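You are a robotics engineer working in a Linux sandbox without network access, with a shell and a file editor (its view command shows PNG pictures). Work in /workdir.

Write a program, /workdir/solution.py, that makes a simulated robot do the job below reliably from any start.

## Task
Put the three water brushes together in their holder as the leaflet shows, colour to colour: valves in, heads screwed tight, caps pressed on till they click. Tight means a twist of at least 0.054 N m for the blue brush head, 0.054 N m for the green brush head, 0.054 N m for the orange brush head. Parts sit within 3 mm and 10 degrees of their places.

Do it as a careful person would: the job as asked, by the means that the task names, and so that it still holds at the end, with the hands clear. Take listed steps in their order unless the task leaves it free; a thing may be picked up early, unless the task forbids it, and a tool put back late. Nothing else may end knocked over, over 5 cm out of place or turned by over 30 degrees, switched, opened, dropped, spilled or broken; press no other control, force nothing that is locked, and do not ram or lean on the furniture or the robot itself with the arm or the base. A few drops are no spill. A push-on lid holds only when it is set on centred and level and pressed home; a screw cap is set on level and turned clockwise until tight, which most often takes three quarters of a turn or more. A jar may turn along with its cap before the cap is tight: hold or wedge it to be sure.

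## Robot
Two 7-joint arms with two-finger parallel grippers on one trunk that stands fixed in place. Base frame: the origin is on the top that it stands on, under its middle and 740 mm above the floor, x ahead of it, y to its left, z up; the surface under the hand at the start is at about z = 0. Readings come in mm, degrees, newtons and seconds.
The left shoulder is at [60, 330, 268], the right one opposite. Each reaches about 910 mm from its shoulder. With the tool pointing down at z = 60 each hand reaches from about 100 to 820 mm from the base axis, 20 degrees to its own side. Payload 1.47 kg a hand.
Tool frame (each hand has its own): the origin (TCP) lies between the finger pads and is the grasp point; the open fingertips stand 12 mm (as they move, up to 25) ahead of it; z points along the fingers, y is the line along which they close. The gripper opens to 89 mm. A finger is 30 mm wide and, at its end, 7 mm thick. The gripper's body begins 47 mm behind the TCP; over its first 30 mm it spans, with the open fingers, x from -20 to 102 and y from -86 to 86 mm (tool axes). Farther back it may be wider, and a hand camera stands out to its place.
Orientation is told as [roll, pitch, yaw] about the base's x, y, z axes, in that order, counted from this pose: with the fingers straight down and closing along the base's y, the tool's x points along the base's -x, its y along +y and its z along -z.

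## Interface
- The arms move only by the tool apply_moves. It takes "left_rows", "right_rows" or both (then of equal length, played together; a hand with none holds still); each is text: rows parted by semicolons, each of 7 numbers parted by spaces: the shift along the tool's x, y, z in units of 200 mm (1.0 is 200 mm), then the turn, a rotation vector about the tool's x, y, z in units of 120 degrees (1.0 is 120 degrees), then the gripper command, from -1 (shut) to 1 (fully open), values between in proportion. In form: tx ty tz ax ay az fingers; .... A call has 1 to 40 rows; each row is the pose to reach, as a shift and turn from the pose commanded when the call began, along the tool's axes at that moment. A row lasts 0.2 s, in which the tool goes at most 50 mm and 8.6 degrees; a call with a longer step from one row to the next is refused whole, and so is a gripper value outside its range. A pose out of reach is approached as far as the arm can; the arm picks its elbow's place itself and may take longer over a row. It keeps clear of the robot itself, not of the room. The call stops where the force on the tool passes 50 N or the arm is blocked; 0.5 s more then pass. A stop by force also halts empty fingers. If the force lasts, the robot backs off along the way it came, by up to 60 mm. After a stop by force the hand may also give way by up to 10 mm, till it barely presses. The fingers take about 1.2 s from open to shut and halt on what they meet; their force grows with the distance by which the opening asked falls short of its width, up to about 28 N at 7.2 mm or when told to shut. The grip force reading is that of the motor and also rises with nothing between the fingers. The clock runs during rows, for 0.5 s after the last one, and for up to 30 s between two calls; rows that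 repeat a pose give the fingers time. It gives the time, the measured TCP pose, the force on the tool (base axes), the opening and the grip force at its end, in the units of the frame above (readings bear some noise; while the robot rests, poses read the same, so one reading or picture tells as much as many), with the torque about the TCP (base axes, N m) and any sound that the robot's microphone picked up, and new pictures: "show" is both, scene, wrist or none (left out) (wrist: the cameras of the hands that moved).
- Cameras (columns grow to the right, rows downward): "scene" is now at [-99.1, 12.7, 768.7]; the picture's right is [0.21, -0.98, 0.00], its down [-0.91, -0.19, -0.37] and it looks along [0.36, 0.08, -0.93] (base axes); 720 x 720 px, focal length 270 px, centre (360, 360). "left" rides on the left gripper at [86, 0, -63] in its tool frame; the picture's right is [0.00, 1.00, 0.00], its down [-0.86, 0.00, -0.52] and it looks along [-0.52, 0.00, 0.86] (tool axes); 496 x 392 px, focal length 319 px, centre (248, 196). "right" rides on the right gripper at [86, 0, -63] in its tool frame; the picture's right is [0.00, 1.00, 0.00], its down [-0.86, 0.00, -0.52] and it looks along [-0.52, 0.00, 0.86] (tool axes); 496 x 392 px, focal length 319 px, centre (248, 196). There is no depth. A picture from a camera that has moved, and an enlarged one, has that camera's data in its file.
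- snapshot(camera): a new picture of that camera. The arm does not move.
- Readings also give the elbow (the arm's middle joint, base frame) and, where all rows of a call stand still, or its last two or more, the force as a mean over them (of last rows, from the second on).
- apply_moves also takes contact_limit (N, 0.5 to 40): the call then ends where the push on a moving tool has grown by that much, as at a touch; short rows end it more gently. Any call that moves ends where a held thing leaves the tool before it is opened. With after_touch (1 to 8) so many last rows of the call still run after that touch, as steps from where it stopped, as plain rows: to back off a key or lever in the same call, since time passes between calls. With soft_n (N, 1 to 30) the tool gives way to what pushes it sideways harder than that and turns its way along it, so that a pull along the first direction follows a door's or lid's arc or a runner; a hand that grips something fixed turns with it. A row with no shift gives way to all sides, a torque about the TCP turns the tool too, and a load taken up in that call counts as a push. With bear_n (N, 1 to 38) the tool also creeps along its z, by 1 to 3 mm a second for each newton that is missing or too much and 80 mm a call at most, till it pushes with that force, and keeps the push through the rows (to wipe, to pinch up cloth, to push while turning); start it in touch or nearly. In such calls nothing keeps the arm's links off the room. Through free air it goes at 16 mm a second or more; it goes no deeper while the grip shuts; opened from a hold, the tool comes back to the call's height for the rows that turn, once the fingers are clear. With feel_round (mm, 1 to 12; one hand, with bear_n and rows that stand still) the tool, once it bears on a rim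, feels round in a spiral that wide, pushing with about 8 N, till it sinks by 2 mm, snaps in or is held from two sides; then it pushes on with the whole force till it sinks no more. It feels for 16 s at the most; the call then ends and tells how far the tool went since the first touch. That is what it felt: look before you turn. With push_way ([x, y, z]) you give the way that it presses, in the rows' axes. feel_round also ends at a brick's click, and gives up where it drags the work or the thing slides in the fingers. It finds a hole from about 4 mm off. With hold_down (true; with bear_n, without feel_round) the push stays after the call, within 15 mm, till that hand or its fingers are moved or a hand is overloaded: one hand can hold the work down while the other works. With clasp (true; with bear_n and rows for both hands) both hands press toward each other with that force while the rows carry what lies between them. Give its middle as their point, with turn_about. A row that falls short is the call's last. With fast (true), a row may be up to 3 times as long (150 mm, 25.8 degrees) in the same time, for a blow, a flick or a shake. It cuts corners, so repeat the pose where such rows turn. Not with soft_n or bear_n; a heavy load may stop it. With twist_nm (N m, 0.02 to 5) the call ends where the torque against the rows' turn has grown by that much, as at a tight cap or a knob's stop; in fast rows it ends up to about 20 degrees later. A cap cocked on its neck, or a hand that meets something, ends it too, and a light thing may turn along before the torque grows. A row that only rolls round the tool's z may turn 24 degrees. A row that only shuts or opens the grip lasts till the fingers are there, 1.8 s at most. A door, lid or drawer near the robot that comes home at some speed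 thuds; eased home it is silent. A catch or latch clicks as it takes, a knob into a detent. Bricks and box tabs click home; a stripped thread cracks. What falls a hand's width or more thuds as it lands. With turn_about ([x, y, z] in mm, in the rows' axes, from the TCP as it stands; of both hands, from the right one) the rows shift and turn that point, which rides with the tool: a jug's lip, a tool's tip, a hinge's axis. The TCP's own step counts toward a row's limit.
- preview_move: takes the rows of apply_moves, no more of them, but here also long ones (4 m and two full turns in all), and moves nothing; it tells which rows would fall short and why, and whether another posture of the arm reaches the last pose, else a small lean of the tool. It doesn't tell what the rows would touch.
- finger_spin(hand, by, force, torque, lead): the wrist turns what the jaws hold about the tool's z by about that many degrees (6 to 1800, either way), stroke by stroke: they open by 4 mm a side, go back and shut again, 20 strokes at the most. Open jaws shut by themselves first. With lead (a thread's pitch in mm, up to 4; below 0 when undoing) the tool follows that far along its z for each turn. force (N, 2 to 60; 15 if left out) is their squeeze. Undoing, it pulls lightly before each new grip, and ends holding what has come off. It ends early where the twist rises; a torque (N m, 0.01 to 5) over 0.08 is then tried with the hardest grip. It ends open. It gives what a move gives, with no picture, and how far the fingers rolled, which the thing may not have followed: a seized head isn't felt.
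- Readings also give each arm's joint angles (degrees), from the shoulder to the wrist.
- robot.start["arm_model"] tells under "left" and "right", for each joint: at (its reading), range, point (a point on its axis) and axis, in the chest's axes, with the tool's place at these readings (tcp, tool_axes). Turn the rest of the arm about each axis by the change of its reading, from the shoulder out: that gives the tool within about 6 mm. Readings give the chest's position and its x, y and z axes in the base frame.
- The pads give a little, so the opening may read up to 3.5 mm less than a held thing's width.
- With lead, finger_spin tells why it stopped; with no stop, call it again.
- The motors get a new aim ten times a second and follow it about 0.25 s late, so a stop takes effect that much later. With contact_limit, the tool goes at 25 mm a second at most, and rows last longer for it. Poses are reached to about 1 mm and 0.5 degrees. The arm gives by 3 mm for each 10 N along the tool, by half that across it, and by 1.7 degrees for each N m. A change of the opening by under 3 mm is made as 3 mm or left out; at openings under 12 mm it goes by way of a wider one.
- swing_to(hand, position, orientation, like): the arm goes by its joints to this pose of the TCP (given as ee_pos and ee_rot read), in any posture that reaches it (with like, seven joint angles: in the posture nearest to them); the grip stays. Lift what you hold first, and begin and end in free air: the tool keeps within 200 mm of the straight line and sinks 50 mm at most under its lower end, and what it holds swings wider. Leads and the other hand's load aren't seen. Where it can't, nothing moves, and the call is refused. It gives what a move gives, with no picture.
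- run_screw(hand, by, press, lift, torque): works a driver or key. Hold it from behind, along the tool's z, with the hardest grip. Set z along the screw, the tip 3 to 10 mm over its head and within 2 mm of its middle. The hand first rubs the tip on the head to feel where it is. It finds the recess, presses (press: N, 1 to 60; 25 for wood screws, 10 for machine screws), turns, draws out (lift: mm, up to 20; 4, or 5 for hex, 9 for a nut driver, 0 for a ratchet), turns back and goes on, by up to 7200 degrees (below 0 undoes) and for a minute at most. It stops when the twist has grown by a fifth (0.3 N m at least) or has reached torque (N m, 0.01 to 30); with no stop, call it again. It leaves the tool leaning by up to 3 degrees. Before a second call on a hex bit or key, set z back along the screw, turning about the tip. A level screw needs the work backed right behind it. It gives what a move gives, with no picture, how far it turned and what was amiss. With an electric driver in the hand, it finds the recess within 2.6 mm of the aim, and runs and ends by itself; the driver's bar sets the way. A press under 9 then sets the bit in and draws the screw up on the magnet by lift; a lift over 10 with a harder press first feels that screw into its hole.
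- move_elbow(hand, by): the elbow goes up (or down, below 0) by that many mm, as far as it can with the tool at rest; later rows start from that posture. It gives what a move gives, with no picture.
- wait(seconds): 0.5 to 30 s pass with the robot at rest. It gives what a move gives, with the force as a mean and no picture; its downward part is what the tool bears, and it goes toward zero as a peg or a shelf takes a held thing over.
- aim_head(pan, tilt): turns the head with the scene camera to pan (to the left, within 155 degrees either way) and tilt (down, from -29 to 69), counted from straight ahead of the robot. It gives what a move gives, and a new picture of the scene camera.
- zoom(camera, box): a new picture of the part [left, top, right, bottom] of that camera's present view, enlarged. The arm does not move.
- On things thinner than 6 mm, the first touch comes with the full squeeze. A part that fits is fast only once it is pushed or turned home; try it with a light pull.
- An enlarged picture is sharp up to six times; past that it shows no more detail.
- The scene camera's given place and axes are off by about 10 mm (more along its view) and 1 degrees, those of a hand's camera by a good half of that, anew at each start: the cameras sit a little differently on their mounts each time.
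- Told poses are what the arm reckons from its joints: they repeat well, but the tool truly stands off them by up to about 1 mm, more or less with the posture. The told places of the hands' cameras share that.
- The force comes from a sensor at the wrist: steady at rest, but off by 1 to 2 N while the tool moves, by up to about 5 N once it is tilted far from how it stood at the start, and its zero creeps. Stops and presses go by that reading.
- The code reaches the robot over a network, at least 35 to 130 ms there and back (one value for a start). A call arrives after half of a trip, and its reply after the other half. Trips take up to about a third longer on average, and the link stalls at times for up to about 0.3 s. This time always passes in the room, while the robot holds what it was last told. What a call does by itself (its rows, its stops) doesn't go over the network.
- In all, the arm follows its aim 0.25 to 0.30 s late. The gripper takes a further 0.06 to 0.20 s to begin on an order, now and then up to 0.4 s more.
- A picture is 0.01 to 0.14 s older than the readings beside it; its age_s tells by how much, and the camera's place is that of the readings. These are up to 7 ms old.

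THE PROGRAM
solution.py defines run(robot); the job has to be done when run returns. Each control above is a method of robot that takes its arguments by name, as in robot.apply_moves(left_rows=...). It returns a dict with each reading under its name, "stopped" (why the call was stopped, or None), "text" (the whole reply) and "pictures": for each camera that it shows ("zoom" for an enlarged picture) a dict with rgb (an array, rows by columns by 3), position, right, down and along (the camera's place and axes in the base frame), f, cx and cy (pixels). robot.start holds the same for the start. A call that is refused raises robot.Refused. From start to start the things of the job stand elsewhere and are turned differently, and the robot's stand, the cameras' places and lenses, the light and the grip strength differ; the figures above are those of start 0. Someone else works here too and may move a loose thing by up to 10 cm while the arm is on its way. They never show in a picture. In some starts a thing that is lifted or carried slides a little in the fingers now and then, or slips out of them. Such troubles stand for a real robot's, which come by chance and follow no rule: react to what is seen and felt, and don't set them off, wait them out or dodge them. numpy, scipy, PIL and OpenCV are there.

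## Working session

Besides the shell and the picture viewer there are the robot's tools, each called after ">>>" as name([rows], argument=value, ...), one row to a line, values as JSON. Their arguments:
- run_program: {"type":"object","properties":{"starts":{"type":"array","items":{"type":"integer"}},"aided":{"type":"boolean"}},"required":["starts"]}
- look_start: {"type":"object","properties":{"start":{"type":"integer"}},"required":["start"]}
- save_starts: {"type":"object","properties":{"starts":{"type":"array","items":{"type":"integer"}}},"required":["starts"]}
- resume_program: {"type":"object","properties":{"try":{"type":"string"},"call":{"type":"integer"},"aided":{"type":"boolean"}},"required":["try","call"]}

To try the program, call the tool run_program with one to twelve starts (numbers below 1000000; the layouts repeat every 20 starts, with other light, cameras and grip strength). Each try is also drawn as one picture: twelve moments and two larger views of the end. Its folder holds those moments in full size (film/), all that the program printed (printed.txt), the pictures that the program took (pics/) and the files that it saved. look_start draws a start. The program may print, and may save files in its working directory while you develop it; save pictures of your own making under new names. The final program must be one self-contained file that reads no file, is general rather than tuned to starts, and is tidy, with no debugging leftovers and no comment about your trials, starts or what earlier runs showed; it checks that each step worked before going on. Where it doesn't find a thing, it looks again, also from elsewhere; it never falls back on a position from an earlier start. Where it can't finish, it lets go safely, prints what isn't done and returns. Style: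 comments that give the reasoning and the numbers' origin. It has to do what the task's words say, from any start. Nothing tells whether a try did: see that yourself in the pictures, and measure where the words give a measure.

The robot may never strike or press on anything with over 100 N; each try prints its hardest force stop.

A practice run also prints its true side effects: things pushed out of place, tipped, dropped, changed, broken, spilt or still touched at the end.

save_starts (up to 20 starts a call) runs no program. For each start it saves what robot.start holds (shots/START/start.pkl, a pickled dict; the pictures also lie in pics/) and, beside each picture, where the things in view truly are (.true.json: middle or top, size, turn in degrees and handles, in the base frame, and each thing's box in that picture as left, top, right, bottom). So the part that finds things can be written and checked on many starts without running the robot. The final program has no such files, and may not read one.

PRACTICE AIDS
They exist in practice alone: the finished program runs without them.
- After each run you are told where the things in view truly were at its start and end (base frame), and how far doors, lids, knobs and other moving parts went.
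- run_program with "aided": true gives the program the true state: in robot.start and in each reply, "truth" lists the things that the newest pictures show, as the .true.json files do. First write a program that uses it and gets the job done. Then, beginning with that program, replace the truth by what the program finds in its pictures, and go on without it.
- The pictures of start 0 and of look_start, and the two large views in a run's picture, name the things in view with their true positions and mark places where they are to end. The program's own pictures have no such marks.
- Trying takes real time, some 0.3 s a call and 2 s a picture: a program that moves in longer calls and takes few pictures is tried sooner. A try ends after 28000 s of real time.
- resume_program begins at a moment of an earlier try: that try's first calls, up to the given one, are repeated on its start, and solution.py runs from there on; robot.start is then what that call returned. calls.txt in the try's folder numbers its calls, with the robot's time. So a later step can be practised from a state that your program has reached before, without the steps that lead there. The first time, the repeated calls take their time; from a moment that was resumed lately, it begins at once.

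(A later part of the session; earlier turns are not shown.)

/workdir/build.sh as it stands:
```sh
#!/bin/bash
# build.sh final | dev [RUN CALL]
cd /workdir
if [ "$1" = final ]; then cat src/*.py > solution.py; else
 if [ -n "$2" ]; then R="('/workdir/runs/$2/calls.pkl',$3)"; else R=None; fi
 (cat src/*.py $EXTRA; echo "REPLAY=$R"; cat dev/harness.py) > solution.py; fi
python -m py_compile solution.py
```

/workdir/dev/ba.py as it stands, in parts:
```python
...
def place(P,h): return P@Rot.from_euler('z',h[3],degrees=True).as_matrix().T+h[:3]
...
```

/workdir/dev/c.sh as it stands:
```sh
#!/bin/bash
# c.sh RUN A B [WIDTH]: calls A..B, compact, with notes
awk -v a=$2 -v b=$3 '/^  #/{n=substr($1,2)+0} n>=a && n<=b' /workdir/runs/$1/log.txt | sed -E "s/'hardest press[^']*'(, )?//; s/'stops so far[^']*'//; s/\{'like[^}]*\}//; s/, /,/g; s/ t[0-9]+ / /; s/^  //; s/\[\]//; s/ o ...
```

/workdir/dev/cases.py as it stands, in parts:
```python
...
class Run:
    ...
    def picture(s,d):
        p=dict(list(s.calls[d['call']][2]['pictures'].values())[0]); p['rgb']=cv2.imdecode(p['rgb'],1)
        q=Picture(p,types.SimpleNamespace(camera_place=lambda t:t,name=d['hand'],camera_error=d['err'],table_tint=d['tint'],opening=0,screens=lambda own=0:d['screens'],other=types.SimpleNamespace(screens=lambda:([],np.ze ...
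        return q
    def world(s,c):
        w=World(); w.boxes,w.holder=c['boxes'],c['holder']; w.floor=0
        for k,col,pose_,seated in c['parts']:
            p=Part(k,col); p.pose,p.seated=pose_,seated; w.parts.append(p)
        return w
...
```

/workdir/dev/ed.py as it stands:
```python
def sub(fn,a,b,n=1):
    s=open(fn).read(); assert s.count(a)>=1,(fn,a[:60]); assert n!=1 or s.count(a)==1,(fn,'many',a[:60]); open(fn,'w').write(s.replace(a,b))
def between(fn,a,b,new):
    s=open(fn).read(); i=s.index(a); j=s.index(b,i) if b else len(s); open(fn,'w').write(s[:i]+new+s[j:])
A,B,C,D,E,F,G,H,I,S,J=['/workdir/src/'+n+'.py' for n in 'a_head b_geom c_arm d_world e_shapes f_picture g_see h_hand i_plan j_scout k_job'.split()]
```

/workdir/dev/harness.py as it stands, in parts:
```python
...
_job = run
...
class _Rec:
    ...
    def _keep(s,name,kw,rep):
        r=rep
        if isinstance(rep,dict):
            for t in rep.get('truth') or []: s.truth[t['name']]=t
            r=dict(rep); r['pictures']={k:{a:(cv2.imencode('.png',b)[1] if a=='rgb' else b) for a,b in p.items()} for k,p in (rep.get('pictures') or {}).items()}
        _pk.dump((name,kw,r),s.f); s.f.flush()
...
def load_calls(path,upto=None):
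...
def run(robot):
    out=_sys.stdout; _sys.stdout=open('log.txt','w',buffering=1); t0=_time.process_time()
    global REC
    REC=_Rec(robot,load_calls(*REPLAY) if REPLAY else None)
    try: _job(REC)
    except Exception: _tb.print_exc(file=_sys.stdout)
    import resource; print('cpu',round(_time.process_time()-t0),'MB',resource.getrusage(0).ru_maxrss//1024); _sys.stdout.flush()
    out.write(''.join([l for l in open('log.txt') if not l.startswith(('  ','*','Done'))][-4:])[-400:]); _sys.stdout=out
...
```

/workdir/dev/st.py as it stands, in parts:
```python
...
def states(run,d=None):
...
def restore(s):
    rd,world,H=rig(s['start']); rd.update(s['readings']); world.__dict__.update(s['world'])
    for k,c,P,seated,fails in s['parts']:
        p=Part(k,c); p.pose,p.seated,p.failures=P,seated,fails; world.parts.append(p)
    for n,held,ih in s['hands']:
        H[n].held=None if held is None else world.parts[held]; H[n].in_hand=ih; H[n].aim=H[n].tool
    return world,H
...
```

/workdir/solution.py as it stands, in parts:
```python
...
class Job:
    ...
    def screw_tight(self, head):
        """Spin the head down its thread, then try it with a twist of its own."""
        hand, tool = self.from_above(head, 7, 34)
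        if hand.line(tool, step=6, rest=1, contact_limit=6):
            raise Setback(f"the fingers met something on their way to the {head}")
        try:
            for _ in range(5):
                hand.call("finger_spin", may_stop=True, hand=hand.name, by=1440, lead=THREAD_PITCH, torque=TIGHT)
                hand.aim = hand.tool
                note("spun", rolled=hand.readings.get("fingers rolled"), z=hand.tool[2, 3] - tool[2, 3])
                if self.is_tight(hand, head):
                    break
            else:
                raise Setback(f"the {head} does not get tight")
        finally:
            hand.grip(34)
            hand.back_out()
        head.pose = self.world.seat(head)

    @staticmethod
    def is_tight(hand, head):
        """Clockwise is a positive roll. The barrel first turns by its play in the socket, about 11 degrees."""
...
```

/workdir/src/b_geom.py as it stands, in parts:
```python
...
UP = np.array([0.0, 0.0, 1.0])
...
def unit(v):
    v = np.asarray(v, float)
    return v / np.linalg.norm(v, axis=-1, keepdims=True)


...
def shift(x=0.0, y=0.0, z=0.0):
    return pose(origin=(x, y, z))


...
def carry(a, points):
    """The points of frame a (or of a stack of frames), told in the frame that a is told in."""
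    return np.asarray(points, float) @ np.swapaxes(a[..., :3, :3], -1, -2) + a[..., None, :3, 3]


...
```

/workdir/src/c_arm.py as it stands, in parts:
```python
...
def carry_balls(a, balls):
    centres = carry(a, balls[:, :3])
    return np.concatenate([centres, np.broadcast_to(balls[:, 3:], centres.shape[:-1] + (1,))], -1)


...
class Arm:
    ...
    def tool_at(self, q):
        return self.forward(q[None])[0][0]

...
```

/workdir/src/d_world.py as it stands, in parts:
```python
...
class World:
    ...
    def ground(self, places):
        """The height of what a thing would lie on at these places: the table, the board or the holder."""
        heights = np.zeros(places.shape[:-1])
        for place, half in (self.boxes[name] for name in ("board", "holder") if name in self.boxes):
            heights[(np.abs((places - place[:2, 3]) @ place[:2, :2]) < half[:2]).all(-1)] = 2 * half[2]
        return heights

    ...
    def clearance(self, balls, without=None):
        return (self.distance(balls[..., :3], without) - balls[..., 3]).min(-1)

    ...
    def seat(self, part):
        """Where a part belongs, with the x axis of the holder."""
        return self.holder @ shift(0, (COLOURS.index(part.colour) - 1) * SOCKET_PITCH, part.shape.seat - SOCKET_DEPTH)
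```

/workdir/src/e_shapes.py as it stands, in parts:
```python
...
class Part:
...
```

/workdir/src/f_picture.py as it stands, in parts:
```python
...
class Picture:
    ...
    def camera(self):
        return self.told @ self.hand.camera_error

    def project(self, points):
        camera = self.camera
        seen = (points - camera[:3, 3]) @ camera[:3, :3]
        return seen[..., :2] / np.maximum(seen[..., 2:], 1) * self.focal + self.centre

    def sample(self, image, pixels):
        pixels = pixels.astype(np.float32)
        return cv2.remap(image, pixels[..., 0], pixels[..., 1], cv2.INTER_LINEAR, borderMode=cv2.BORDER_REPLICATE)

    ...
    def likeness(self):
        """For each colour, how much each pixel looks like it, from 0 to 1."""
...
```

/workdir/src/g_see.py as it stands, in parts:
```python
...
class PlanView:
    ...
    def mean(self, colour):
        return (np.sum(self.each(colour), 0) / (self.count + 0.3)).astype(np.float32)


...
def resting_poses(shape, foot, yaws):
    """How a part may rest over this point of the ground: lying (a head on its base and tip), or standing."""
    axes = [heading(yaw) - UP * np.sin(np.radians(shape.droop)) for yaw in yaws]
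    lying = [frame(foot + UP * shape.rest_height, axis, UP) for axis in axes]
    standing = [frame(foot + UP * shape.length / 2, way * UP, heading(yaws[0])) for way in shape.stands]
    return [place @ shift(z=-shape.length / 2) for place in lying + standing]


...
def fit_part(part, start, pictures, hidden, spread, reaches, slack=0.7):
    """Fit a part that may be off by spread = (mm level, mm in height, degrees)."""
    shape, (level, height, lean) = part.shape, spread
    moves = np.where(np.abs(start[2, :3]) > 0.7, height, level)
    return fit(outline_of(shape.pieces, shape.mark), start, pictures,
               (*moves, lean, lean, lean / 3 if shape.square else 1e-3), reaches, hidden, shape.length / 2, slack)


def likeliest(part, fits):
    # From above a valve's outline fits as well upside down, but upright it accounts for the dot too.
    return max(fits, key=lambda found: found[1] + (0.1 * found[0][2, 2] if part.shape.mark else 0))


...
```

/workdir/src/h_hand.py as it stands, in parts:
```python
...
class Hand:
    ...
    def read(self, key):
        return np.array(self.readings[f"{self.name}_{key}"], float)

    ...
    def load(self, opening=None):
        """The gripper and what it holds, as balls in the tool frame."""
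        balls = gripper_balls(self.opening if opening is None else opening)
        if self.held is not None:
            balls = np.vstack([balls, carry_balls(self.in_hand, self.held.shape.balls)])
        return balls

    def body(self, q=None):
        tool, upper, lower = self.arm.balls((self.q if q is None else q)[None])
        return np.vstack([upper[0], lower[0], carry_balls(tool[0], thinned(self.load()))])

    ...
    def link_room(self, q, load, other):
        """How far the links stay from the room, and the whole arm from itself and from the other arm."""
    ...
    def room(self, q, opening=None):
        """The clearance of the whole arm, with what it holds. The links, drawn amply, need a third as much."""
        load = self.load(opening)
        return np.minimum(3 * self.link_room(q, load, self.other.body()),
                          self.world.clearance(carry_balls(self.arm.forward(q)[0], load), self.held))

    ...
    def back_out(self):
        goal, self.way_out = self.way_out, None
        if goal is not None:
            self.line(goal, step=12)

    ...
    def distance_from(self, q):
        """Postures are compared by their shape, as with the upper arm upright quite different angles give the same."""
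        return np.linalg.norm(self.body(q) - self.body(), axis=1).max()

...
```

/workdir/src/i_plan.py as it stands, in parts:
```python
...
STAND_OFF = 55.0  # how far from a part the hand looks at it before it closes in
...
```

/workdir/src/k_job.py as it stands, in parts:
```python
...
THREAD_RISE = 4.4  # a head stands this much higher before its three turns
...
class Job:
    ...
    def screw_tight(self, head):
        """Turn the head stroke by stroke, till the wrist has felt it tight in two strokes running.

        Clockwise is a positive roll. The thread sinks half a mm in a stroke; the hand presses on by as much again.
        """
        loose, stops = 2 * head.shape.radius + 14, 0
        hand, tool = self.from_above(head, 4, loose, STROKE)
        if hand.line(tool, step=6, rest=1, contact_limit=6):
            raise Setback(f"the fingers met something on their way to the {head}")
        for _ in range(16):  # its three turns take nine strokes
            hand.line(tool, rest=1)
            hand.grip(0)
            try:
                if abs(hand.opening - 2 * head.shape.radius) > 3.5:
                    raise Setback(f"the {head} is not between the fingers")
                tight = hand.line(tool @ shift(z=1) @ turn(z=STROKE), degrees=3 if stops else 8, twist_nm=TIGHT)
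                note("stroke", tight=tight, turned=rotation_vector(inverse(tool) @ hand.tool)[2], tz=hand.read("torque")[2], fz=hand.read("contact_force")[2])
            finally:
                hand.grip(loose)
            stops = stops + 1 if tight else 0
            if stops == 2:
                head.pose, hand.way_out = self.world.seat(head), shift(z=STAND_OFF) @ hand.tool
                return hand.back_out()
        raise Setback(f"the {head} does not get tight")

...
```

```bash
cd /workdir; python - <<'E'
exec(open('/workdir/dev/ed.py').read())
sub(J,'''                head.pose, hand.way_out = self.world.seat(head), shift(z=STAND_OFF) @ hand.tool
                return hand.back_out()
''','''                head.pose = self.world.seat(head)
                hand.back_out()
                return
''')
E
./build.sh dev; cat dev/cases.py; cat dev/st.py; grep -n "valve" runs/018_start10/log.txt | cut -c1-200 | head -30
```

```text
exec(open('/workdir/dev/data.py').read())
import types
class Run:
    def __init__(s,name):
        s.dir=glob.glob(f'/workdir/runs/{name}')[0]; s.calls=[]; s.cases=[]
        for fn,out in (('calls.pkl',s.calls),('cases.pkl',s.cases)):
            with open(f'{s.dir}/{fn}','rb') as f:
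                while True:
                    try: out.append(pickle.load(f))
                    except Exception: break
    def picture(s,d):
        p=dict(list(s.calls[d['call']][2]['pictures'].values())[0]); p['rgb']=cv2.imdecode(p['rgb'],1)
        q=Picture(p,types.SimpleNamespace(camera_place=lambda t:t,name=d['hand'],camera_error=d['err'],table_tint=d['tint'],opening=0,screens=lambda own=0:d['screens'],other=types.SimpleNamespace(screens=lambda:([],np.zeros((0,4)))))); q.told=d['told']; q.tool=d['tool']; q.call=d['call']
        return q
    def world(s,c):
        w=World(); w.boxes,w.holder=c['boxes'],c['holder']; w.floor=0
        for k,col,pose_,seated in c['parts']:
            p=Part(k,col); p.pose,p.seated=pose_,seated; w.parts.append(p)
        return w
    def truth(s,call): return s.calls[call][2].get('truth')
def drawn(p,model,place,hidden=None,text='',size=(372,294)):
    im=p.rgb.clip(0,255).astype(np.uint8).copy()
    sg=Sighting(outline_of(**model),place,p,0.5,hidden)
    for _,pts,_ in outline_of(**model)(place,p):
        for a in p.project(carry(place,pts)): cv2.circle(im,(int(round(a[0])),int(round(a[1]))),1,(255,255,0),-1)
    for a,u in zip(p.project(carry(place,sg.points)),sg.sure/(1+(sg.misses(place)/1.5)**4) if len(sg.sure) else []): cv2.circle(im,(int(round(a[0])),int(round(a[1]))),1,(0,255,255) if u>.5 else (255,0,255),-1)
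    cv2.putText(im,text,(4,18),0,0.6,(255,255,255),3);cv2.putText(im,text,(4,18),0,0.6,(0,0,0),1)
    return cv2.resize(im,size,interpolation=cv2.INTER_AREA)
def show(run,c,which=None,n=None,size=(372,294)):
    f=max(c['fits'],key=lambda f:f['support']) if which is None else c['fits'][which]; w=run.world(c); col=[x for x in COLOURS if x in c['what']]
    return [drawn(run.picture(d),f['model'],f['place'],functools.partial(w.hidden,without=w.brush(col[0]) if col and 'in hand' not in c['what'] else ()),f"{c['call']} {c['what'].replace('of the ','')[:26]} {f['support']:.2f}",size) for d in f['pics'][:n]]
if __name__=='__main__' and os.sys.argv[0].endswith('cases.py'):
    import sys,re
    run=Run(sys.argv[1]); a,b=(int(sys.argv[3]),int(sys.argv[4])) if len(sys.argv)>4 else (0,9999); n=int(sys.argv[5]) if len(sys.argv)>5 else None
    ims=[im for c in run.cases if re.search(sys.argv[2],c['what']) and a<=c['call']<=b and c['fits'] for im in show(run,c,n=n)]
    sheet(ims[:20],4); print(len(ims))
exec(open('/workdir/dev/data.py').read())
def states(run,d=None):
    out=[]; path=f'/tmp/replay/{run}/states.pkl' if os.path.exists(f'/tmp/replay/{run}/states.pkl') else f'/workdir/runs/{run}/states.pkl'
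    with open(path,'rb') as f:
        while True:
            try: out.append(pickle.load(f))
            except Exception: break
    start=pickle.load(open(f'/workdir/runs/{run}/calls.pkl','rb'))[2]
    for p in start['pictures'].values(): p['rgb']=cv2.imdecode(p['rgb'],1)
    for s in out: s['start']=start
    return out
def restore(s):
    rd,world,H=rig(s['start']); rd.update(s['readings']); world.__dict__.update(s['world'])
    for k,c,P,seated,fails in s['parts']:
        p=Part(k,c); p.pose,p.seated,p.failures=P,seated,fails; world.parts.append(p)
    for n,held,ih in s['hands']:
        H[n].held=None if held is None else world.parts[held]; H[n].in_hand=ih; H[n].aim=H[n].tool
    return world,H
def plan_picture(world,centre,r=150,size=450):
    g=np.linspace(r,-r,size); X,Y=np.meshgrid(centre[0]+g,centre[1]+g,indexing='ij'); P=np.dstack([X,Y,np.full_like(X,8)])
    return np.dstack([(world.fixed_distance(P)<0)*120+60,(world.part_distance(P)<0)*190+60,np.full_like(X,60)]).astype(np.uint8)
477:* look valve of the orange brush support=[0.71] moved=[-0.25, 0.68, 0.09] turned=[1.2, -0.27, -0.0]
491:* stack valve of the orange brush by=left support=0.69 moved=[-0.71, 0.44, -1.16] turned=[0.17, 0.26, -1.96]
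497:* stack valve of the orange brush by=left support=0.73 moved=[-0.12, 0.25, 0.24] turned=[0.03, 0.0, -0.15]
499:* stack valve of the orange brush by=right support=0.82 moved=[0.15, -1.44, 0.36] turned=[0.01, -0.39, 4.2]
500:* in hand valve of the orange brush n=2 support=0.68 moved=[-1.57, -0.31, -0.39] turned=[-0.28, 0.93, 0.01]
503:* stack valve of the orange brush by=left support=0.59 moved=[-0.07, 0.12, 0.23] turned=[0.07, -0.03, -0.16]
505:* stack valve of the orange brush by=right support=0.87 moved=[-0.52, -2.06, 0.6] turned=[-0.02, -0.2, 5.06]
506:* in hand valve of the orange brush n=2 support=0.77 moved=[0.27, -0.02, -0.09] turned=[-0.17, -2.62, 0.01]
509:* peck valve of the orange brush offset=[0.0, 0.0] height=1.47 heard=
520:* seated valve of the orange brush height=-0.24 support=0.8 off=[0.23, 0.01] tilt=0.1
521:Done: valve of the orange brush
530:* look valve of the green brush support=[0.0] moved=[0.0, 0.0, 0.0] turned=[0.0, 0.0, -0.0]
531:Setback: the valve of the green brush is not where it was
564:* look valve of the green brush support=[0.74] moved=[-0.11, -0.62, -0.51] turned=[1.75, 0.33, 0.0]
579:* stack valve of the green brush by=right support=0.8 moved=[-0.22, 0.25, -0.51] turned=[0.1, -0.09, -3.88]
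583:* stack valve of the green brush by=right support=0.7 moved=[-0.34, -0.27, -0.02] turned=[-0.01, 0.02, -0.17]
585:* stack valve of the green brush by=left support=0.66 moved=[0.87, 0.49, -2.94] turned=[-0.03, -0.45, -0.17]
586:* in hand valve of the green brush n=2 support=0.62 moved=[-0.8, -0.06, -0.28] turned=[-0.02, 3.14, 0.0]
589:* stack valve of the green brush by=right support=0.59 moved=[-0.03, 0.02, -0.2] turned=[-0.0, 0.01, -0.13]
591:* stack valve of the green brush by=left support=0.65 moved=[0.47, -1.07, -1.96] turned=[0.19, 0.28, 1.79]
592:* in hand valve of the green brush n=2 support=0.66 moved=[-0.16, -0.02, 0.04] turned=[-0.04, 1.7, 0.0]
595:* peck valve of the green brush offset=[0.0, 0.0] height=1.37 heard=
601:* seated valve of the green brush height=-0.49 support=0.91 off=[0.06, -0.04] tilt=0.32
602:Done: valve of the green brush
610:* look valve of the blue brush support=[0.0] moved=[0.0, 0.0, 0.0] turned=[0.0, 0.0, -0.0]
611:Setback: the valve of the blue brush is not where it was
643:* look valve of the blue brush support=[1.0] moved=[-0.01, 0.05, 0.01] turned=[-0.0, -0.03, 0.0]
658:Setback: the fingers did not shut on the valve of the blue brush as they should
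690:* look valve of the blue brush support=[0.24] moved=[-1.76, 1.35, -1.76] turned=[-1.78, 0.41, 0.0]
691:Setback: the valve of the blue brush is not where it was
```

```bash
cd /workdir; cat dev/data.py | head -30; cat > dev/t27.py <<'E'
# valve: upright vs upside-down supports, and whiteness of the dot
exec(open('/workdir/dev/cases.py').read())
def white(part,place,pics):
    v=[]
    for p in pics:
        pts=carry(place,part.shape.mark[1]*(0.5,0.5,1))
        if unit(p.camera[:3,3]-pts[0])@place[:3,2]>0.4: v.append(p.sample(p.likeness['white'],p.project(pts)[None]).mean())
    return np.round(v,2).tolist()
ims=[]
for name in ['018_start10','018_start5','018_start6','018_start12','018_start0']:
    run=Run(name)
    for c in run.cases:
        if not c['what'].startswith('look valve'): continue
        seen=set()
        for f in c['fits']:
            key=tuple(d['call'] for d in f['pics'])
            if len(key)!=2 or key in seen or f['model'].get('mark') is None or f['support']<0.4: continue
            seen.add(key); pics=[run.picture(d) for d in f['pics']]; w=run.world(c); part=Part('valve','blue')
            mid=carry(f['place'],[9*UP])[0]; foot=np.r_[mid[:2],w.ground(mid[:2])]
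            starts=resting_poses(part.shape,foot,[0,60,120,180,240,300])
            r=[fit_part(part,s,pics,w.hidden,(4,2,10),(6,4,2.5,1.5,1,0.7)) for s in starts]
            print(name[4:],key,'z',round(mid[2]),'lying %.2f'%max(x[1] for x in r[:6]),'up %.2f'%r[6][1],white(part,r[6][0],pics),'down %.2f'%r[7][1])
E
export OMP_NUM_THREADS=1; python dev/t27.py
```

```text
import glob,pickle,numpy as np,cv2,os
SRC=''.join(open(f).read() for f in sorted(glob.glob('/workdir/src/*.py')))
exec(SRC)
np.set_printoptions(precision=2,suppress=True,linewidth=190)
def load_calls(path):
    out=[]
    with open(path,'rb') as f:
        while True:
            try: c=pickle.load(f)
            except Exception: break
            if isinstance(c[2],dict):
                for p in c[2]['pictures'].values(): p['rgb']=cv2.imdecode(p['rgb'],1)
            out.append(c)
    return out
def survey(n):
    C=load_calls(f'/workdir/runs/0{13 if n<10 else 14}_start{n}/calls.pkl'); wide=[];zoom=[];truth={}; rd=dict(C[0][2])
    for name,kw,r in C:
        if not isinstance(r,dict): continue
        rd.update(r)
        for t in r.get('truth') or []: truth[(t['name'],*np.round(np.array(t['centre'][:2])/1))]=t
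        if name=='snapshot': wide.append((kw['camera'],r['pictures'][kw['camera']],dict(rd)))
        if name=='zoom': zoom.append((kw['camera'],r['pictures']['zoom'],dict(rd)))
    T=[]
    for t in truth.values():
        if not any(u['name']==t['name'] and np.linalg.norm(np.subtract(u['centre'],t['centre']))<9 for u in T): T.append(t)
    return C[0][2],wide,zoom,T

class FakeRobot:
    def __init__(s,start): s.start=start
def rig(start):
start10 (422, 424) z 9 lying 0.55 up 0.72 [0.9300000071525574, 0.949999988079071] down 0.30
start10 (487, 491) z 9 lying 0.45 up 0.79 [0.9399999976158142, 0.9300000071525574] down 0.63
start10 (496, 498) z 9 lying 0.59 up 0.74 [0.949999988079071, 0.949999988079071] down 0.34
start10 (557, 559) z 9 lying 0.41 up 0.79 [0.9200000166893005, 0.9300000071525574] down 0.54
start10 (562, 564) z 9 lying 0.00 up 0.00 [0.0, 0.0] down 0.00
start10 (599, 601) z 9 lying 0.50 up 0.54 [0.0, 0.0] down 0.71
start10 (631, 633) z 9 lying 0.49 up 0.52 [0.0, 0.0] down 0.69
start10 (661, 663) z 9 lying 0.48 up 0.52 [0.0, 0.0] down 0.70
start10 (693, 697) z 9 lying 0.48 up 0.50 [0.0, 0.0] down 0.71
start5 (290, 292) z 8 lying 0.44 up 0.65 [0.9200000166893005, 0.9200000166893005] down 0.23
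start5 (333, 335) z 8 lying 0.55 up 0.73 [0.8700000047683716, 0.8600000143051147] down 0.70
start5 (375, 377) z 8 lying 0.60 up 0.66 [0.9900000095367432, 0.9900000095367432] down 0.27
start6 (349, 351) z 9 lying 0.47 up 0.66 [0.9599999785423279, 0.9599999785423279] down 0.28
start6 (391, 393) z 9 lying 0.50 up 0.73 [] down 0.28
start6 (430, 432) z 9 lying 0.65 up 0.90 [0.9599999785423279, 0.9599999785423279] down 0.40
start12 (281, 283) z 9 lying 0.59 up 0.74 [0.9700000286102295, 0.9700000286102295] down 0.36
start12 (317, 319) z 8 lying 0.47 up 0.67 [0.8100000023841858, 0.7900000214576721] down 0.55
start12 (364, 366) z 9 lying 0.71 up 0.93 [0.9200000166893005, 0.9200000166893005] down 0.41
start0 (394, 396) z 9 lying 0.43 up 0.78 [0.9900000095367432, 0.9900000095367432] down 0.50
start0 (403, 405) z 9 lying 0.49 up 0.78 [0.9599999785423279, 0.9599999785423279] down 0.63
start0 (461, 463) z 9 lying 0.44 up 0.75 [0.9800000190734863, 0.9800000190734863] down 0.58
start0 (503, 505) z 9 lying 0.50 up 0.74 [0.9200000166893005, 0.9200000166893005] down 0.38
```

```bash
cd /workdir; python - <<'E'
exec(open('/workdir/dev/ed.py').read())
sub(G,"(0.1 * found[0][2, 2] if","(0.04 * found[0][2, 2] if")
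s=open('/workdir/dev/harness.py').read()
s=s.replace("""    try: _job(REC)
""","""    if FRESH: _fresh(robot)
    try: _job(REC)
""")
s+='''
def _fresh(robot):
    """a new program in the middle of an earlier try: what was seated then is told to it"""
    global add_holder
    d,call=FRESH; first=load_calls(d+'/calls.pkl',0)[0][2]
    REC.start=dict(first); REC.start.update({k:v for k,v in robot.start.items() if k!='pictures'})
    REC.f=open('calls.pkl','wb'); REC._keep('start',{},REC.start)
    seated,done,n=[],[],0
    with open(d+'/cases.pkl','rb') as f:
        while True:
            try: c=_pk.load(f)
            except Exception: break
            if c['call']<=call and c['parts']: seated=[p[3] for p in c['parts']]
    for l in open(d+'/log.txt'):
        if l.startswith('  #'): n=int(l.split()[0][1:])
        if l.startswith('Done') and n<=call: done.append(l[6:].strip())
    add0,mount0=add_holder,Job.mount
    def add_holder(world,place):
        add0(world,place)
        for p,s in zip(world.parts,seated):
            if s: p.seated,p.pose=True,world.seat(p)@shift(z=THREAD_RISE*(p.kind=='head' and str(p) not in done))
    Job.mount=lambda s,p: True if str(p) in done else mount0(s,p)
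    Job.awkward_parts=lambda s: []
'''
open('/workdir/dev/harness.py','w').write(s)
s=open('/workdir/build.sh').read()
s=s.replace('''echo "REPLAY=$R";''','''echo "REPLAY=$R"; echo "FRESH=$F";''').replace(''' if [ -n "$2" ]; then R="('/workdir/runs/$2/calls.pkl',$3)"; else R=None; fi''',''' R=None; F=None
 if [ "$1" = fresh ]; then F="('/workdir/runs/$2',$3)"; elif [ -n "$2" ]; then R="('/workdir/runs/$2/calls.pkl',$3)"; fi''')
open('/workdir/build.sh','w').write(s)
E
dev/c.sh 018_start10 576 592 110; grep -n "^ *57[89]\|^ *58[0-5]" runs/018_start10/calls.txt | head -5 | cut -c1-100
```

```text
#576 swing_ l [470.3,111.4,164.8] [-5.2,-3.7,148.0] F [0.1,-0.7,0.9] Tz -0.01 w 88.9 q [35,6,-5,120,-6,58,1] 
#577 zoom left
#578 swing_ l [387.2,112.3,165.3] [4.4,-3.6,33.7] F [0.3,-0.4,0.1] Tz 0.0 w 88.9 q [32,-8,4,136,-5,55,-107] 
#579 zoom left
Setback: the fingers did not shut on the valve blue brush as they should
#580 swing_ l [417.2,202.8,234.0] [-15.4,-5.9,167.2] F [0.4,-0.7,0.1] Tz 0.01 w 88.9 q [17,-10,10,126,-12,74,1
#581 swing_ l [415.0,304.8,315.4] [7.8,26.6,-54.9] F [-0.1,-0.2,0.2] Tz -0.01 w 88.9 q [10,-12,9,117,-20,92,14
#582 snapshot left
#583 swing_ l [322.9,304.9,327.4] [-19.9,18.0,-129.2] F [0.1,-0.1,0.7] Tz -0.01 w 88.9 q [0,-34,19,132,-13,93,
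#584 snapshot left
#585 swing_ l [387.6,128.4,313.1] [11.2,30.5,-83.1] F [0.1,-0.3,-0.1] Tz 0.0 w 88.9 q [39,-7,9,112,-26,93,144]
#586 snapshot left
#587 swing_ l [314.2,135.3,325.8] [-19.4,18.8,-129.0] F [0.3,-0.3,0.5] Tz 0.01 w 88.9 q [47,-13,2,114,-14,101,
#588 snapshot left
#589 swing_ l [309.3,339.9,480.3] [0.1,0.1,179.8] F [0.0,-0.2,0.3] Tz 0.0 w 88.9 q [-2,-35,0,105,0,110,-2] 
#590 swing_ r [422.0,10.8,319.1] [5.3,22.6,-26.3] F [-0.5,-0.8,0.2] Tz -0.06 w 88.9 q [35,8,-2,94,22,86,-123] 
#591 snapshot right
#592 swing_ r [300.3,10.4,331.0] [-10.4,12.3,-154.7] F [-0.4,0.0,-0.2] Tz -0.02 w 88.9 q [53,-25,0,129,4,60,25
578:578 1052.5 s swing_to
579:579 1052.6 s snapshot
580:580 1055.7 s swing_to
581:581 1055.8 s snapshot
582:582 1059.0 s swing_to
```

```bash
cd /workdir; ./build.sh fresh 018_start10 584
```

```text
(no output)
```

>>> resume_program(try="018_start10", call=584, aided=true)

```text
start 10: the program ran to its end; ended at 2472 s after 747 calls; force stops 0; side effects: none; picture: runs/021_start10/film.png
truly, at the start (base frame, mm): blue brush barrel middle [342.0, 350.0, 8.0], turned -106.0 degrees; flow valve middle [230.0, 252.0, 9.0], turned 160.0 degrees; green brush barrel middle [393.0, 415.0, 8.0], turned -65.0 degrees; flow valve middle [360.0, -208.0, 9.0], turned 119.0 degrees; orange brush barrel middle [271.0, 185.0, 8.0], turned -65.0 degrees; flow valve middle [429.0, 154.0, 9.0], turned -163.0 degrees; blue brush head middle [309.0, 106.0, 8.0], turned -105.0 degrees; blue brush cap middle [267.0, 49.0, 10.0], turned -114.0 degrees; green brush head middle [245.0, -25.0, 8.0], turned 160.0 degrees; green brush cap middle [231.0, -98.0, 10.0], turned -48.0 degrees; orange brush head middle [369.0, 19.0, 8.0],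 turned -125.0 degrees; orange brush cap middle [437.0, 60.0, 10.0], turned 145.0 degrees; peg board middle [345.0, -75.0, 11.0], turned -90.0 degrees; water brush leaflet middle [608.0, 180.0, 133.0], turned -81.0 degrees; palette disc middle [385.0, -378.0, 18.0], turned -90.0 degrees
truly, at the end (base frame, mm): blue brush barrel middle [365.0, 198.0, 56.0], turned 179.0 degrees; flow valve middle [366.0, 82.0, 104.0], turned -139.0 degrees; green brush barrel middle [365.0, 140.0, 56.0], turned -180.0 degrees; flow valve middle [366.0, 140.0, 104.0], turned 30.0 degrees; orange brush barrel middle [365.0, 82.0, 56.0], turned -90.0 degrees; blue brush head middle [365.0, 198.0, 120.0], turned -31.0 degrees; blue brush cap middle [365.0, 198.0, 133.0], turned 112.0 degrees; green brush head middle [365.0, 140.0, 120.0], turned -11.0 degrees; green brush cap middle [365.0, 140.0, 133.0], turned -30.0 degrees; orange brush head middle [365.0, 82.0, 120.0], turned 47.0 degrees; orange brush cap middle [365.0, 82.0, 133.0], turned -170.0 degrees
Setback: there is no clear way for the arm
All three brushes are put together.
cpu 266 MB 374
```

```bash
cd /workdir; dev/s.sh '021*'; grep -h "^\* \(stroke\|press\)" runs/021_start10/log.txt | sed 's/\* stroke //; s/tight=//; s/turned=//' | paste -sd'|' | cut -c1-1800; ls runs/021_start10; cat runs/021_start10/printed.txt | tail -5
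```

```text
== 021_start10
[31 NOWAY l[80, 21]close_picture] +ob +gb +bb +vo +vg [84 aside valve blue] [140 aside valve blue] +vb +oh +gh +bh [564 NOWAY r[188, 31]set_in] [564 NOWAY r[188, 29]set_in] [564 NOWAY r[188, 33]set_in] [570 REFUSED it found no way there; nothin] [572 REFUSED it found no way there; nothin] +oc +gc [688 NOWAY r[176, -67]pick] [688 !there is no clear way for the arm] +bc [747 All threees are put together.] [747 cpu 266 MB 374]
   repeated: {'REFUSED it found no way there; nothin': 9}
False 120.0 tz=0.0 fz=0.6|False 120.1 tz=0.0 fz=0.3|False 119.9 tz=0.01 fz=0.1|False 120.0 tz=0.01 fz=0.0|False 120.3 tz=0.01 fz=0.1|False 120.1 tz=0.01 fz=2.5|False 119.8 tz=0.0 fz=-0.1|False 119.9 tz=0.0 fz=0.6|False 120.1 tz=0.05 fz=3.1|True 18.9 tz=0.06 fz=-0.1|True 3.8 tz=0.05 fz=0.2|False 119.8 tz=0.01 fz=0.6|False 120.3 tz=0.0 fz=3.1|False 119.9 tz=0.0 fz=0.3|False 120.0 tz=0.0 fz=0.6|False 120.0 tz=0.01 fz=0.4|False 120.3 tz=0.0 fz=2.8|False 120.2 tz=0.0 fz=-0.1|False 119.9 tz=0.0 fz=0.3|False 119.9 tz=0.04 fz=0.0|True 24.9 tz=0.06 fz=0.3|True 4.3 tz=0.07 fz=-0.3|False 120.1 tz=0.01 fz=2.6|False 120.1 tz=0.01 fz=2.8|False 120.2 tz=0.01 fz=0.1|False 120.4 tz=0.01 fz=3.3|False 120.2 tz=0.0 fz=0.4|False 120.2 tz=0.01 fz=0.0|False 120.2 tz=0.0 fz=3.7|False 120.1 tz=0.0 fz=1.5|False 119.9 tz=0.04 fz=0.3|True 25.6 tz=0.01 fz=0.2|True 7.9 tz=0.06 fz=0.4|* press push=25.3 heard=snap steps=10|* press push=24.9 heard=snap steps=12|* press push=18.6 heard=snap steps=7
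calls.pkl
calls.txt
cases.pkl
film
film.png
log.txt
pics
printed.txt
solution.py
states.pkl
Setback: there is no clear way for the arm
All three brushes are put together.
cpu 266 MB 374
```

View /workdir/runs/021_start10/film.png

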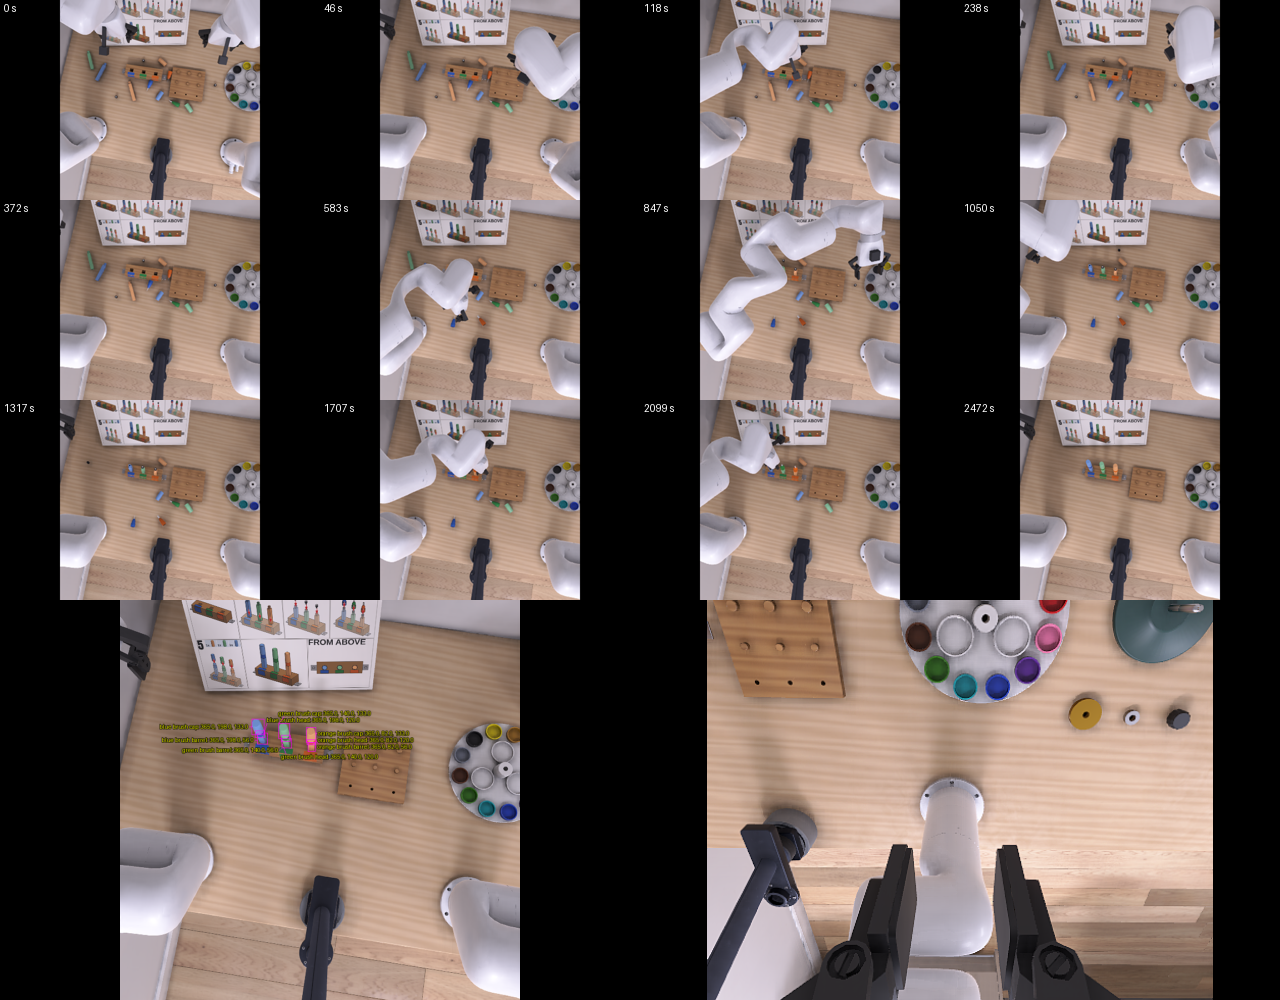

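```bash
cd /workdir; export OMP_NUM_THREADS=1; grep -n "valve" runs/021_start10/log.txt | cut -c1-150 | head -30; cat > /tmp/q1.py <<'E'
exec(open('/workdir/dev/st.py').read())
last={}
with open('/workdir/runs/021_start10/calls.pkl','rb') as f:
    n=0
    while True:
        try: c=pickle.load(f)
        except Exception: break
        if isinstance(c[2],dict):
            for t in c[2].get('truth') or []:
                if 'valve' in t['name'] and abs(t['centre'][1]-198)<6 and t['centre'][2]>80: last=(n,t['centre'])
        n+=1
print('blue valve last seen',last)
for s in states('021_start10'):
    if s['what']!='route': continue
    w,H=restore(s); 
    for h in H.values():
        g=s['kw']['goal']
        if abs(h.room(g[None])[0])<500 and h.name=='right':
            t=h.arm.tool_at(g); load=h.load()
            print(s['call'],h.name,'goal',np.degrees(g).round(),t[:3,3].round(),t[:3,2],'link',h.link_room(g[None],load,h.other.body()).round(),'grip',w.clearance(carry_balls(t,load)).round(),'other home',h.other.distance_from(h.other.home).round(),'open',h.opening)
E
python /tmp/q1.py; dev/c.sh 021_start10 563 590 150
```

```text
73:Done: valve of the orange brush
74:Done: valve of the green brush
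85:* look valve of the blue brush support=[0.98, 0.75] moved=[0.6, -0.3, 0.01] turned=[0.02, 1.67, -0.0]
92:* aside valve of the blue brush at=[380.0, 391.0, 5.95] axis=[0.0, 1.0, 0.0]
143:* look valve of the blue brush support=[0.79, 0.46] moved=[0.86, 0.27, -1.16] turned=[2.79, -5.03, -0.0]
150:* aside valve of the blue brush at=[380.0, 391.0, 5.95] axis=[0.0, 1.0, 0.0]
201:* look valve of the blue brush support=[0.84, 0.49] moved=[0.23, -0.31, -0.15] turned=[0.22, -1.42, -0.0]
215:* stack valve of the blue brush by=left support=0.77 moved=[-0.4, 0.64, -0.33] turned=[0.35, 0.29, -1.98]
222:* stack valve of the blue brush by=left support=0.72 moved=[0.04, 0.14, -0.23] turned=[0.01, -0.0, -0.14]
224:* stack valve of the blue brush by=right support=0.85 moved=[1.37, 0.19, -0.57] turned=[0.15, -0.28, -1.49]
225:* in hand valve of the blue brush n=2 support=0.72 moved=[-0.67, 0.23, 0.12] turned=[0.3, 0.16, 0.01]
228:* stack valve of the blue brush by=left support=0.59 moved=[-0.09, 0.02, -0.25] turned=[-0.01, 0.01, -0.1]
230:* stack valve of the blue brush by=right support=0.79 moved=[1.65, 0.61, -0.39] turned=[-0.16, -0.47, -0.22]
231:* in hand valve of the blue brush n=2 support=0.79 moved=[0.08, 0.0, -0.0] turned=[0.17, 0.65, 0.01]
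234:* peck valve of the blue brush offset=[0.0, 0.0] height=1.57 heard=
246:* seated valve of the blue brush height=-0.32 support=0.81 off=[0.52, 0.05] tilt=0.54
247:Done: valve of the blue brush
blue valve last seen (747, [365.0, 199.0, 104.0])
31 right goal [ 90. -11.  54. 154. -24.  83. 155.] [  17. -149.  130.] [ 0.86 -0.01 -0.51] link [67.] grip 22.0 other home 416.0 open 88.9
564 right goal [ 69. -44.   1. 167. -74.  23. -33.] [212.  12. 243.] [ 0.6   0.53 -0.59] link [39.] grip 31.0 other home 645.0 open 88.9
564 right goal [ 81. -46.  -2. 167. -69.  40. -80.] [214.  -7. 245.] [ 0.68  0.42 -0.6 ] link [28.] grip 29.0 other home 645.0 open 88.9
564 right goal [ -7. -52. 121. 110. -45.  83.  82.] [ 23. 143. 235.] [0.99 0.13 0.1 ] link [22.] grip 33.0 other home 645.0 open 88.9
688 right goal [ 79.   2.   8. 120. -30.  72. 124.] [183.  86. 206.] [ 0.46 -0.2  -0.87] link [-22.] grip 57.0 other home 1.0 open 32.0
#563 apply_ l [369.2,63.6,212.2] [0.0,-59.9,99.9] F [0.9,0.2,-0.3] Tz 0.12 w 20.9 q [59,33,-5,84,-23,117,-26] 
* stack orange cap by=left support=0.58 moved=[0.02,0.57,0.48] turned=[-0.44,-0.03,-1.54]
#564 apply_ l [368.5,63.7,197.5] [0.1,-59.9,99.8] F [0.6,-0.1,0.1] Tz 0.07 w 20.9 q [59,34,-4,86,-22,115,-25] {'contact_limit': 5} 
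* NOWAY right [[-2.0,-35.0,-0.0,105.0,-0.0,110.0,-2.0],[69.0,-44.0,1.0,167.0,-74.0,23.0,-33.0]] [188.0,31.0] ['mount','set_in','post_observer','take_v
* NOWAY right [[-2.0,-35.0,-0.0,105.0,-0.0,110.0,-2.0],[81.0,-46.0,-2.0,167.0,-69.0,40.0,-80.0]] [188.0,29.0] ['mount','set_in','post_observer','take_
* NOWAY right [[-2.0,-35.0,-0.0,105.0,-0.0,110.0,-2.0],[-7.0,-52.0,121.0,110.0,-45.0,83.0,82.0]] [188.0,33.0] ['mount','set_in','post_observer','take_
#565 swing_ r [369.8,-557.7,564.0] [13.3,44.4,142.3] F [0.1,-0.8,0.2] Tz -0.02 w 88.9 q [-7,-40,-8,113,-36,71,29] 
#566 swing_ r [369.8,-625.7,670.2] [-33.9,83.8,93.1] F [0.4,-0.6,-0.3] Tz -0.06 w 88.9 q [-11,-46,-17,122,-72,32,61] 
#567 swing_ r [374.7,-556.0,632.4] [-149.4,81.7,3.4] F [0.3,-0.1,-0.5] Tz -0.09 w 88.9 q [-14,-51,-26,131,-110,-6,94] 
#568 swing_ r [305.0,-463.0,443.1] [-38.7,68.2,140.4] F [-0.1,0.2,-1.0] Tz -0.1 w 88.9 q [-20,-55,-35,140,-142,-46,121] 
#569 swing_ r [76.0,-146.9,413.0] [46.1,29.2,-14.6] F [0.4,-0.2,0.3] Tz 0.0 w 88.9 q [29,-57,-9,142,-136,-82,50] 
#570 swing_to REFUSED it found no way there; nothing moved
#571 swing_ r [100.5,-84.5,256.8] [31.3,13.6,-29.2] F [0.2,-0.4,0.1] Tz -0.02 w 88.9 q [16,-57,21,156,-131,-63,47] 
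#572 swing_to REFUSED it found no way there; nothing moved
#573 swing_ r [122.9,-99.9,170.2] [24.2,3.8,-34.9] F [0.0,0.1,0.3] Tz -0.05 w 88.9 q [9,-56,36,163,-128,-54,45] 
#574 swing_to REFUSED it found no way there; nothing moved
#575 zoom left
* stack orange cap by=left support=0.81 moved=[0.02,-0.08,-0.32] turned=[-0.01,-0.0,0.0]
* in hand orange cap n=1 support=0.7 moved=[-0.0,-0.2,0.17] turned=[-0.15,-0.0,-0.02]
#576 apply_ l [369.1,64.0,185.2] [0.1,-59.9,99.8] F [1.1,0.1,0.1] Tz 0.13 w 20.9 q [58,35,-4,86,-22,114,-25] 
#577 zoom left
* stack orange cap by=left support=0.77 moved=[0.05,-0.05,-0.17] turned=[-0.01,0.0,0.04]
* in hand orange cap n=1 support=0.55 moved=[-0.0,-0.01,-0.04] turned=[-0.26,-0.0,-0.03]
#578 apply_ l [368.8,63.5,180.3] [-0.9,-59.8,100.7] F [0.9,0.0,0.2] Tz 0.12 w 20.9 q [59,35,-4,87,-22,113,-24] 
#579 apply_ l [369.3,63.3,156.6] [-0.9,-59.9,100.7] F [0.5,-0.2,1.4] Tz 0.07 w 20.9 q [58,37,-4,88,-22,111,-23] {'contact_limit': 4.5} row 20 (left ha
* peck orange cap offset=[0.0,0.0] height=1.85 heard=
#580 swing_to REFUSED it found no way there; nothing moved
#581 swing_to REFUSED it found no way there; nothing moved
#582 swing_ r [125.0,-106.1,197.5] [25.1,5.7,-30.9] F [0.1,-0.2,0.1] Tz -0.03 w 88.9 q [7,-56,29,162,-131,-59,39] 
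#583 swing_to REFUSED it found no way there; nothing moved
#584 apply_ l [369.1,63.6,156.6] [-0.9,-59.9,100.7] F [0.5,-0.2,0.3] Tz 0.05 w 31.0 q [58,37,-4,88,-22,111,-23] 
#585 apply_ l [376.6,16.8,183.1] [-0.9,-59.9,100.6] F [0.6,0.0,-0.4] Tz 0.07 w 31.0 q [60,45,-4,70,-22,120,-25] 
#586 swing_to REFUSED it found no way there; nothing moved
#587 swing_to REFUSED it found no way there; nothing moved
#588 swing_to REFUSED it found no way there; nothing moved
#589 swing_ l [417.9,201.3,367.8] [-5.3,-29.3,143.1] F [0.6,0.0,-0.1] Tz 0.03 w 31.0 q [30,5,-3,87,-11,115,-14] 
#590 swing_ l [309.9,339.9,480.0] [0.0,0.2,-180.0] F [0.2,0.2,-0.3] Tz -0.02 w 31.0 q [-2,-35,0,105,0,109,-2] 
```

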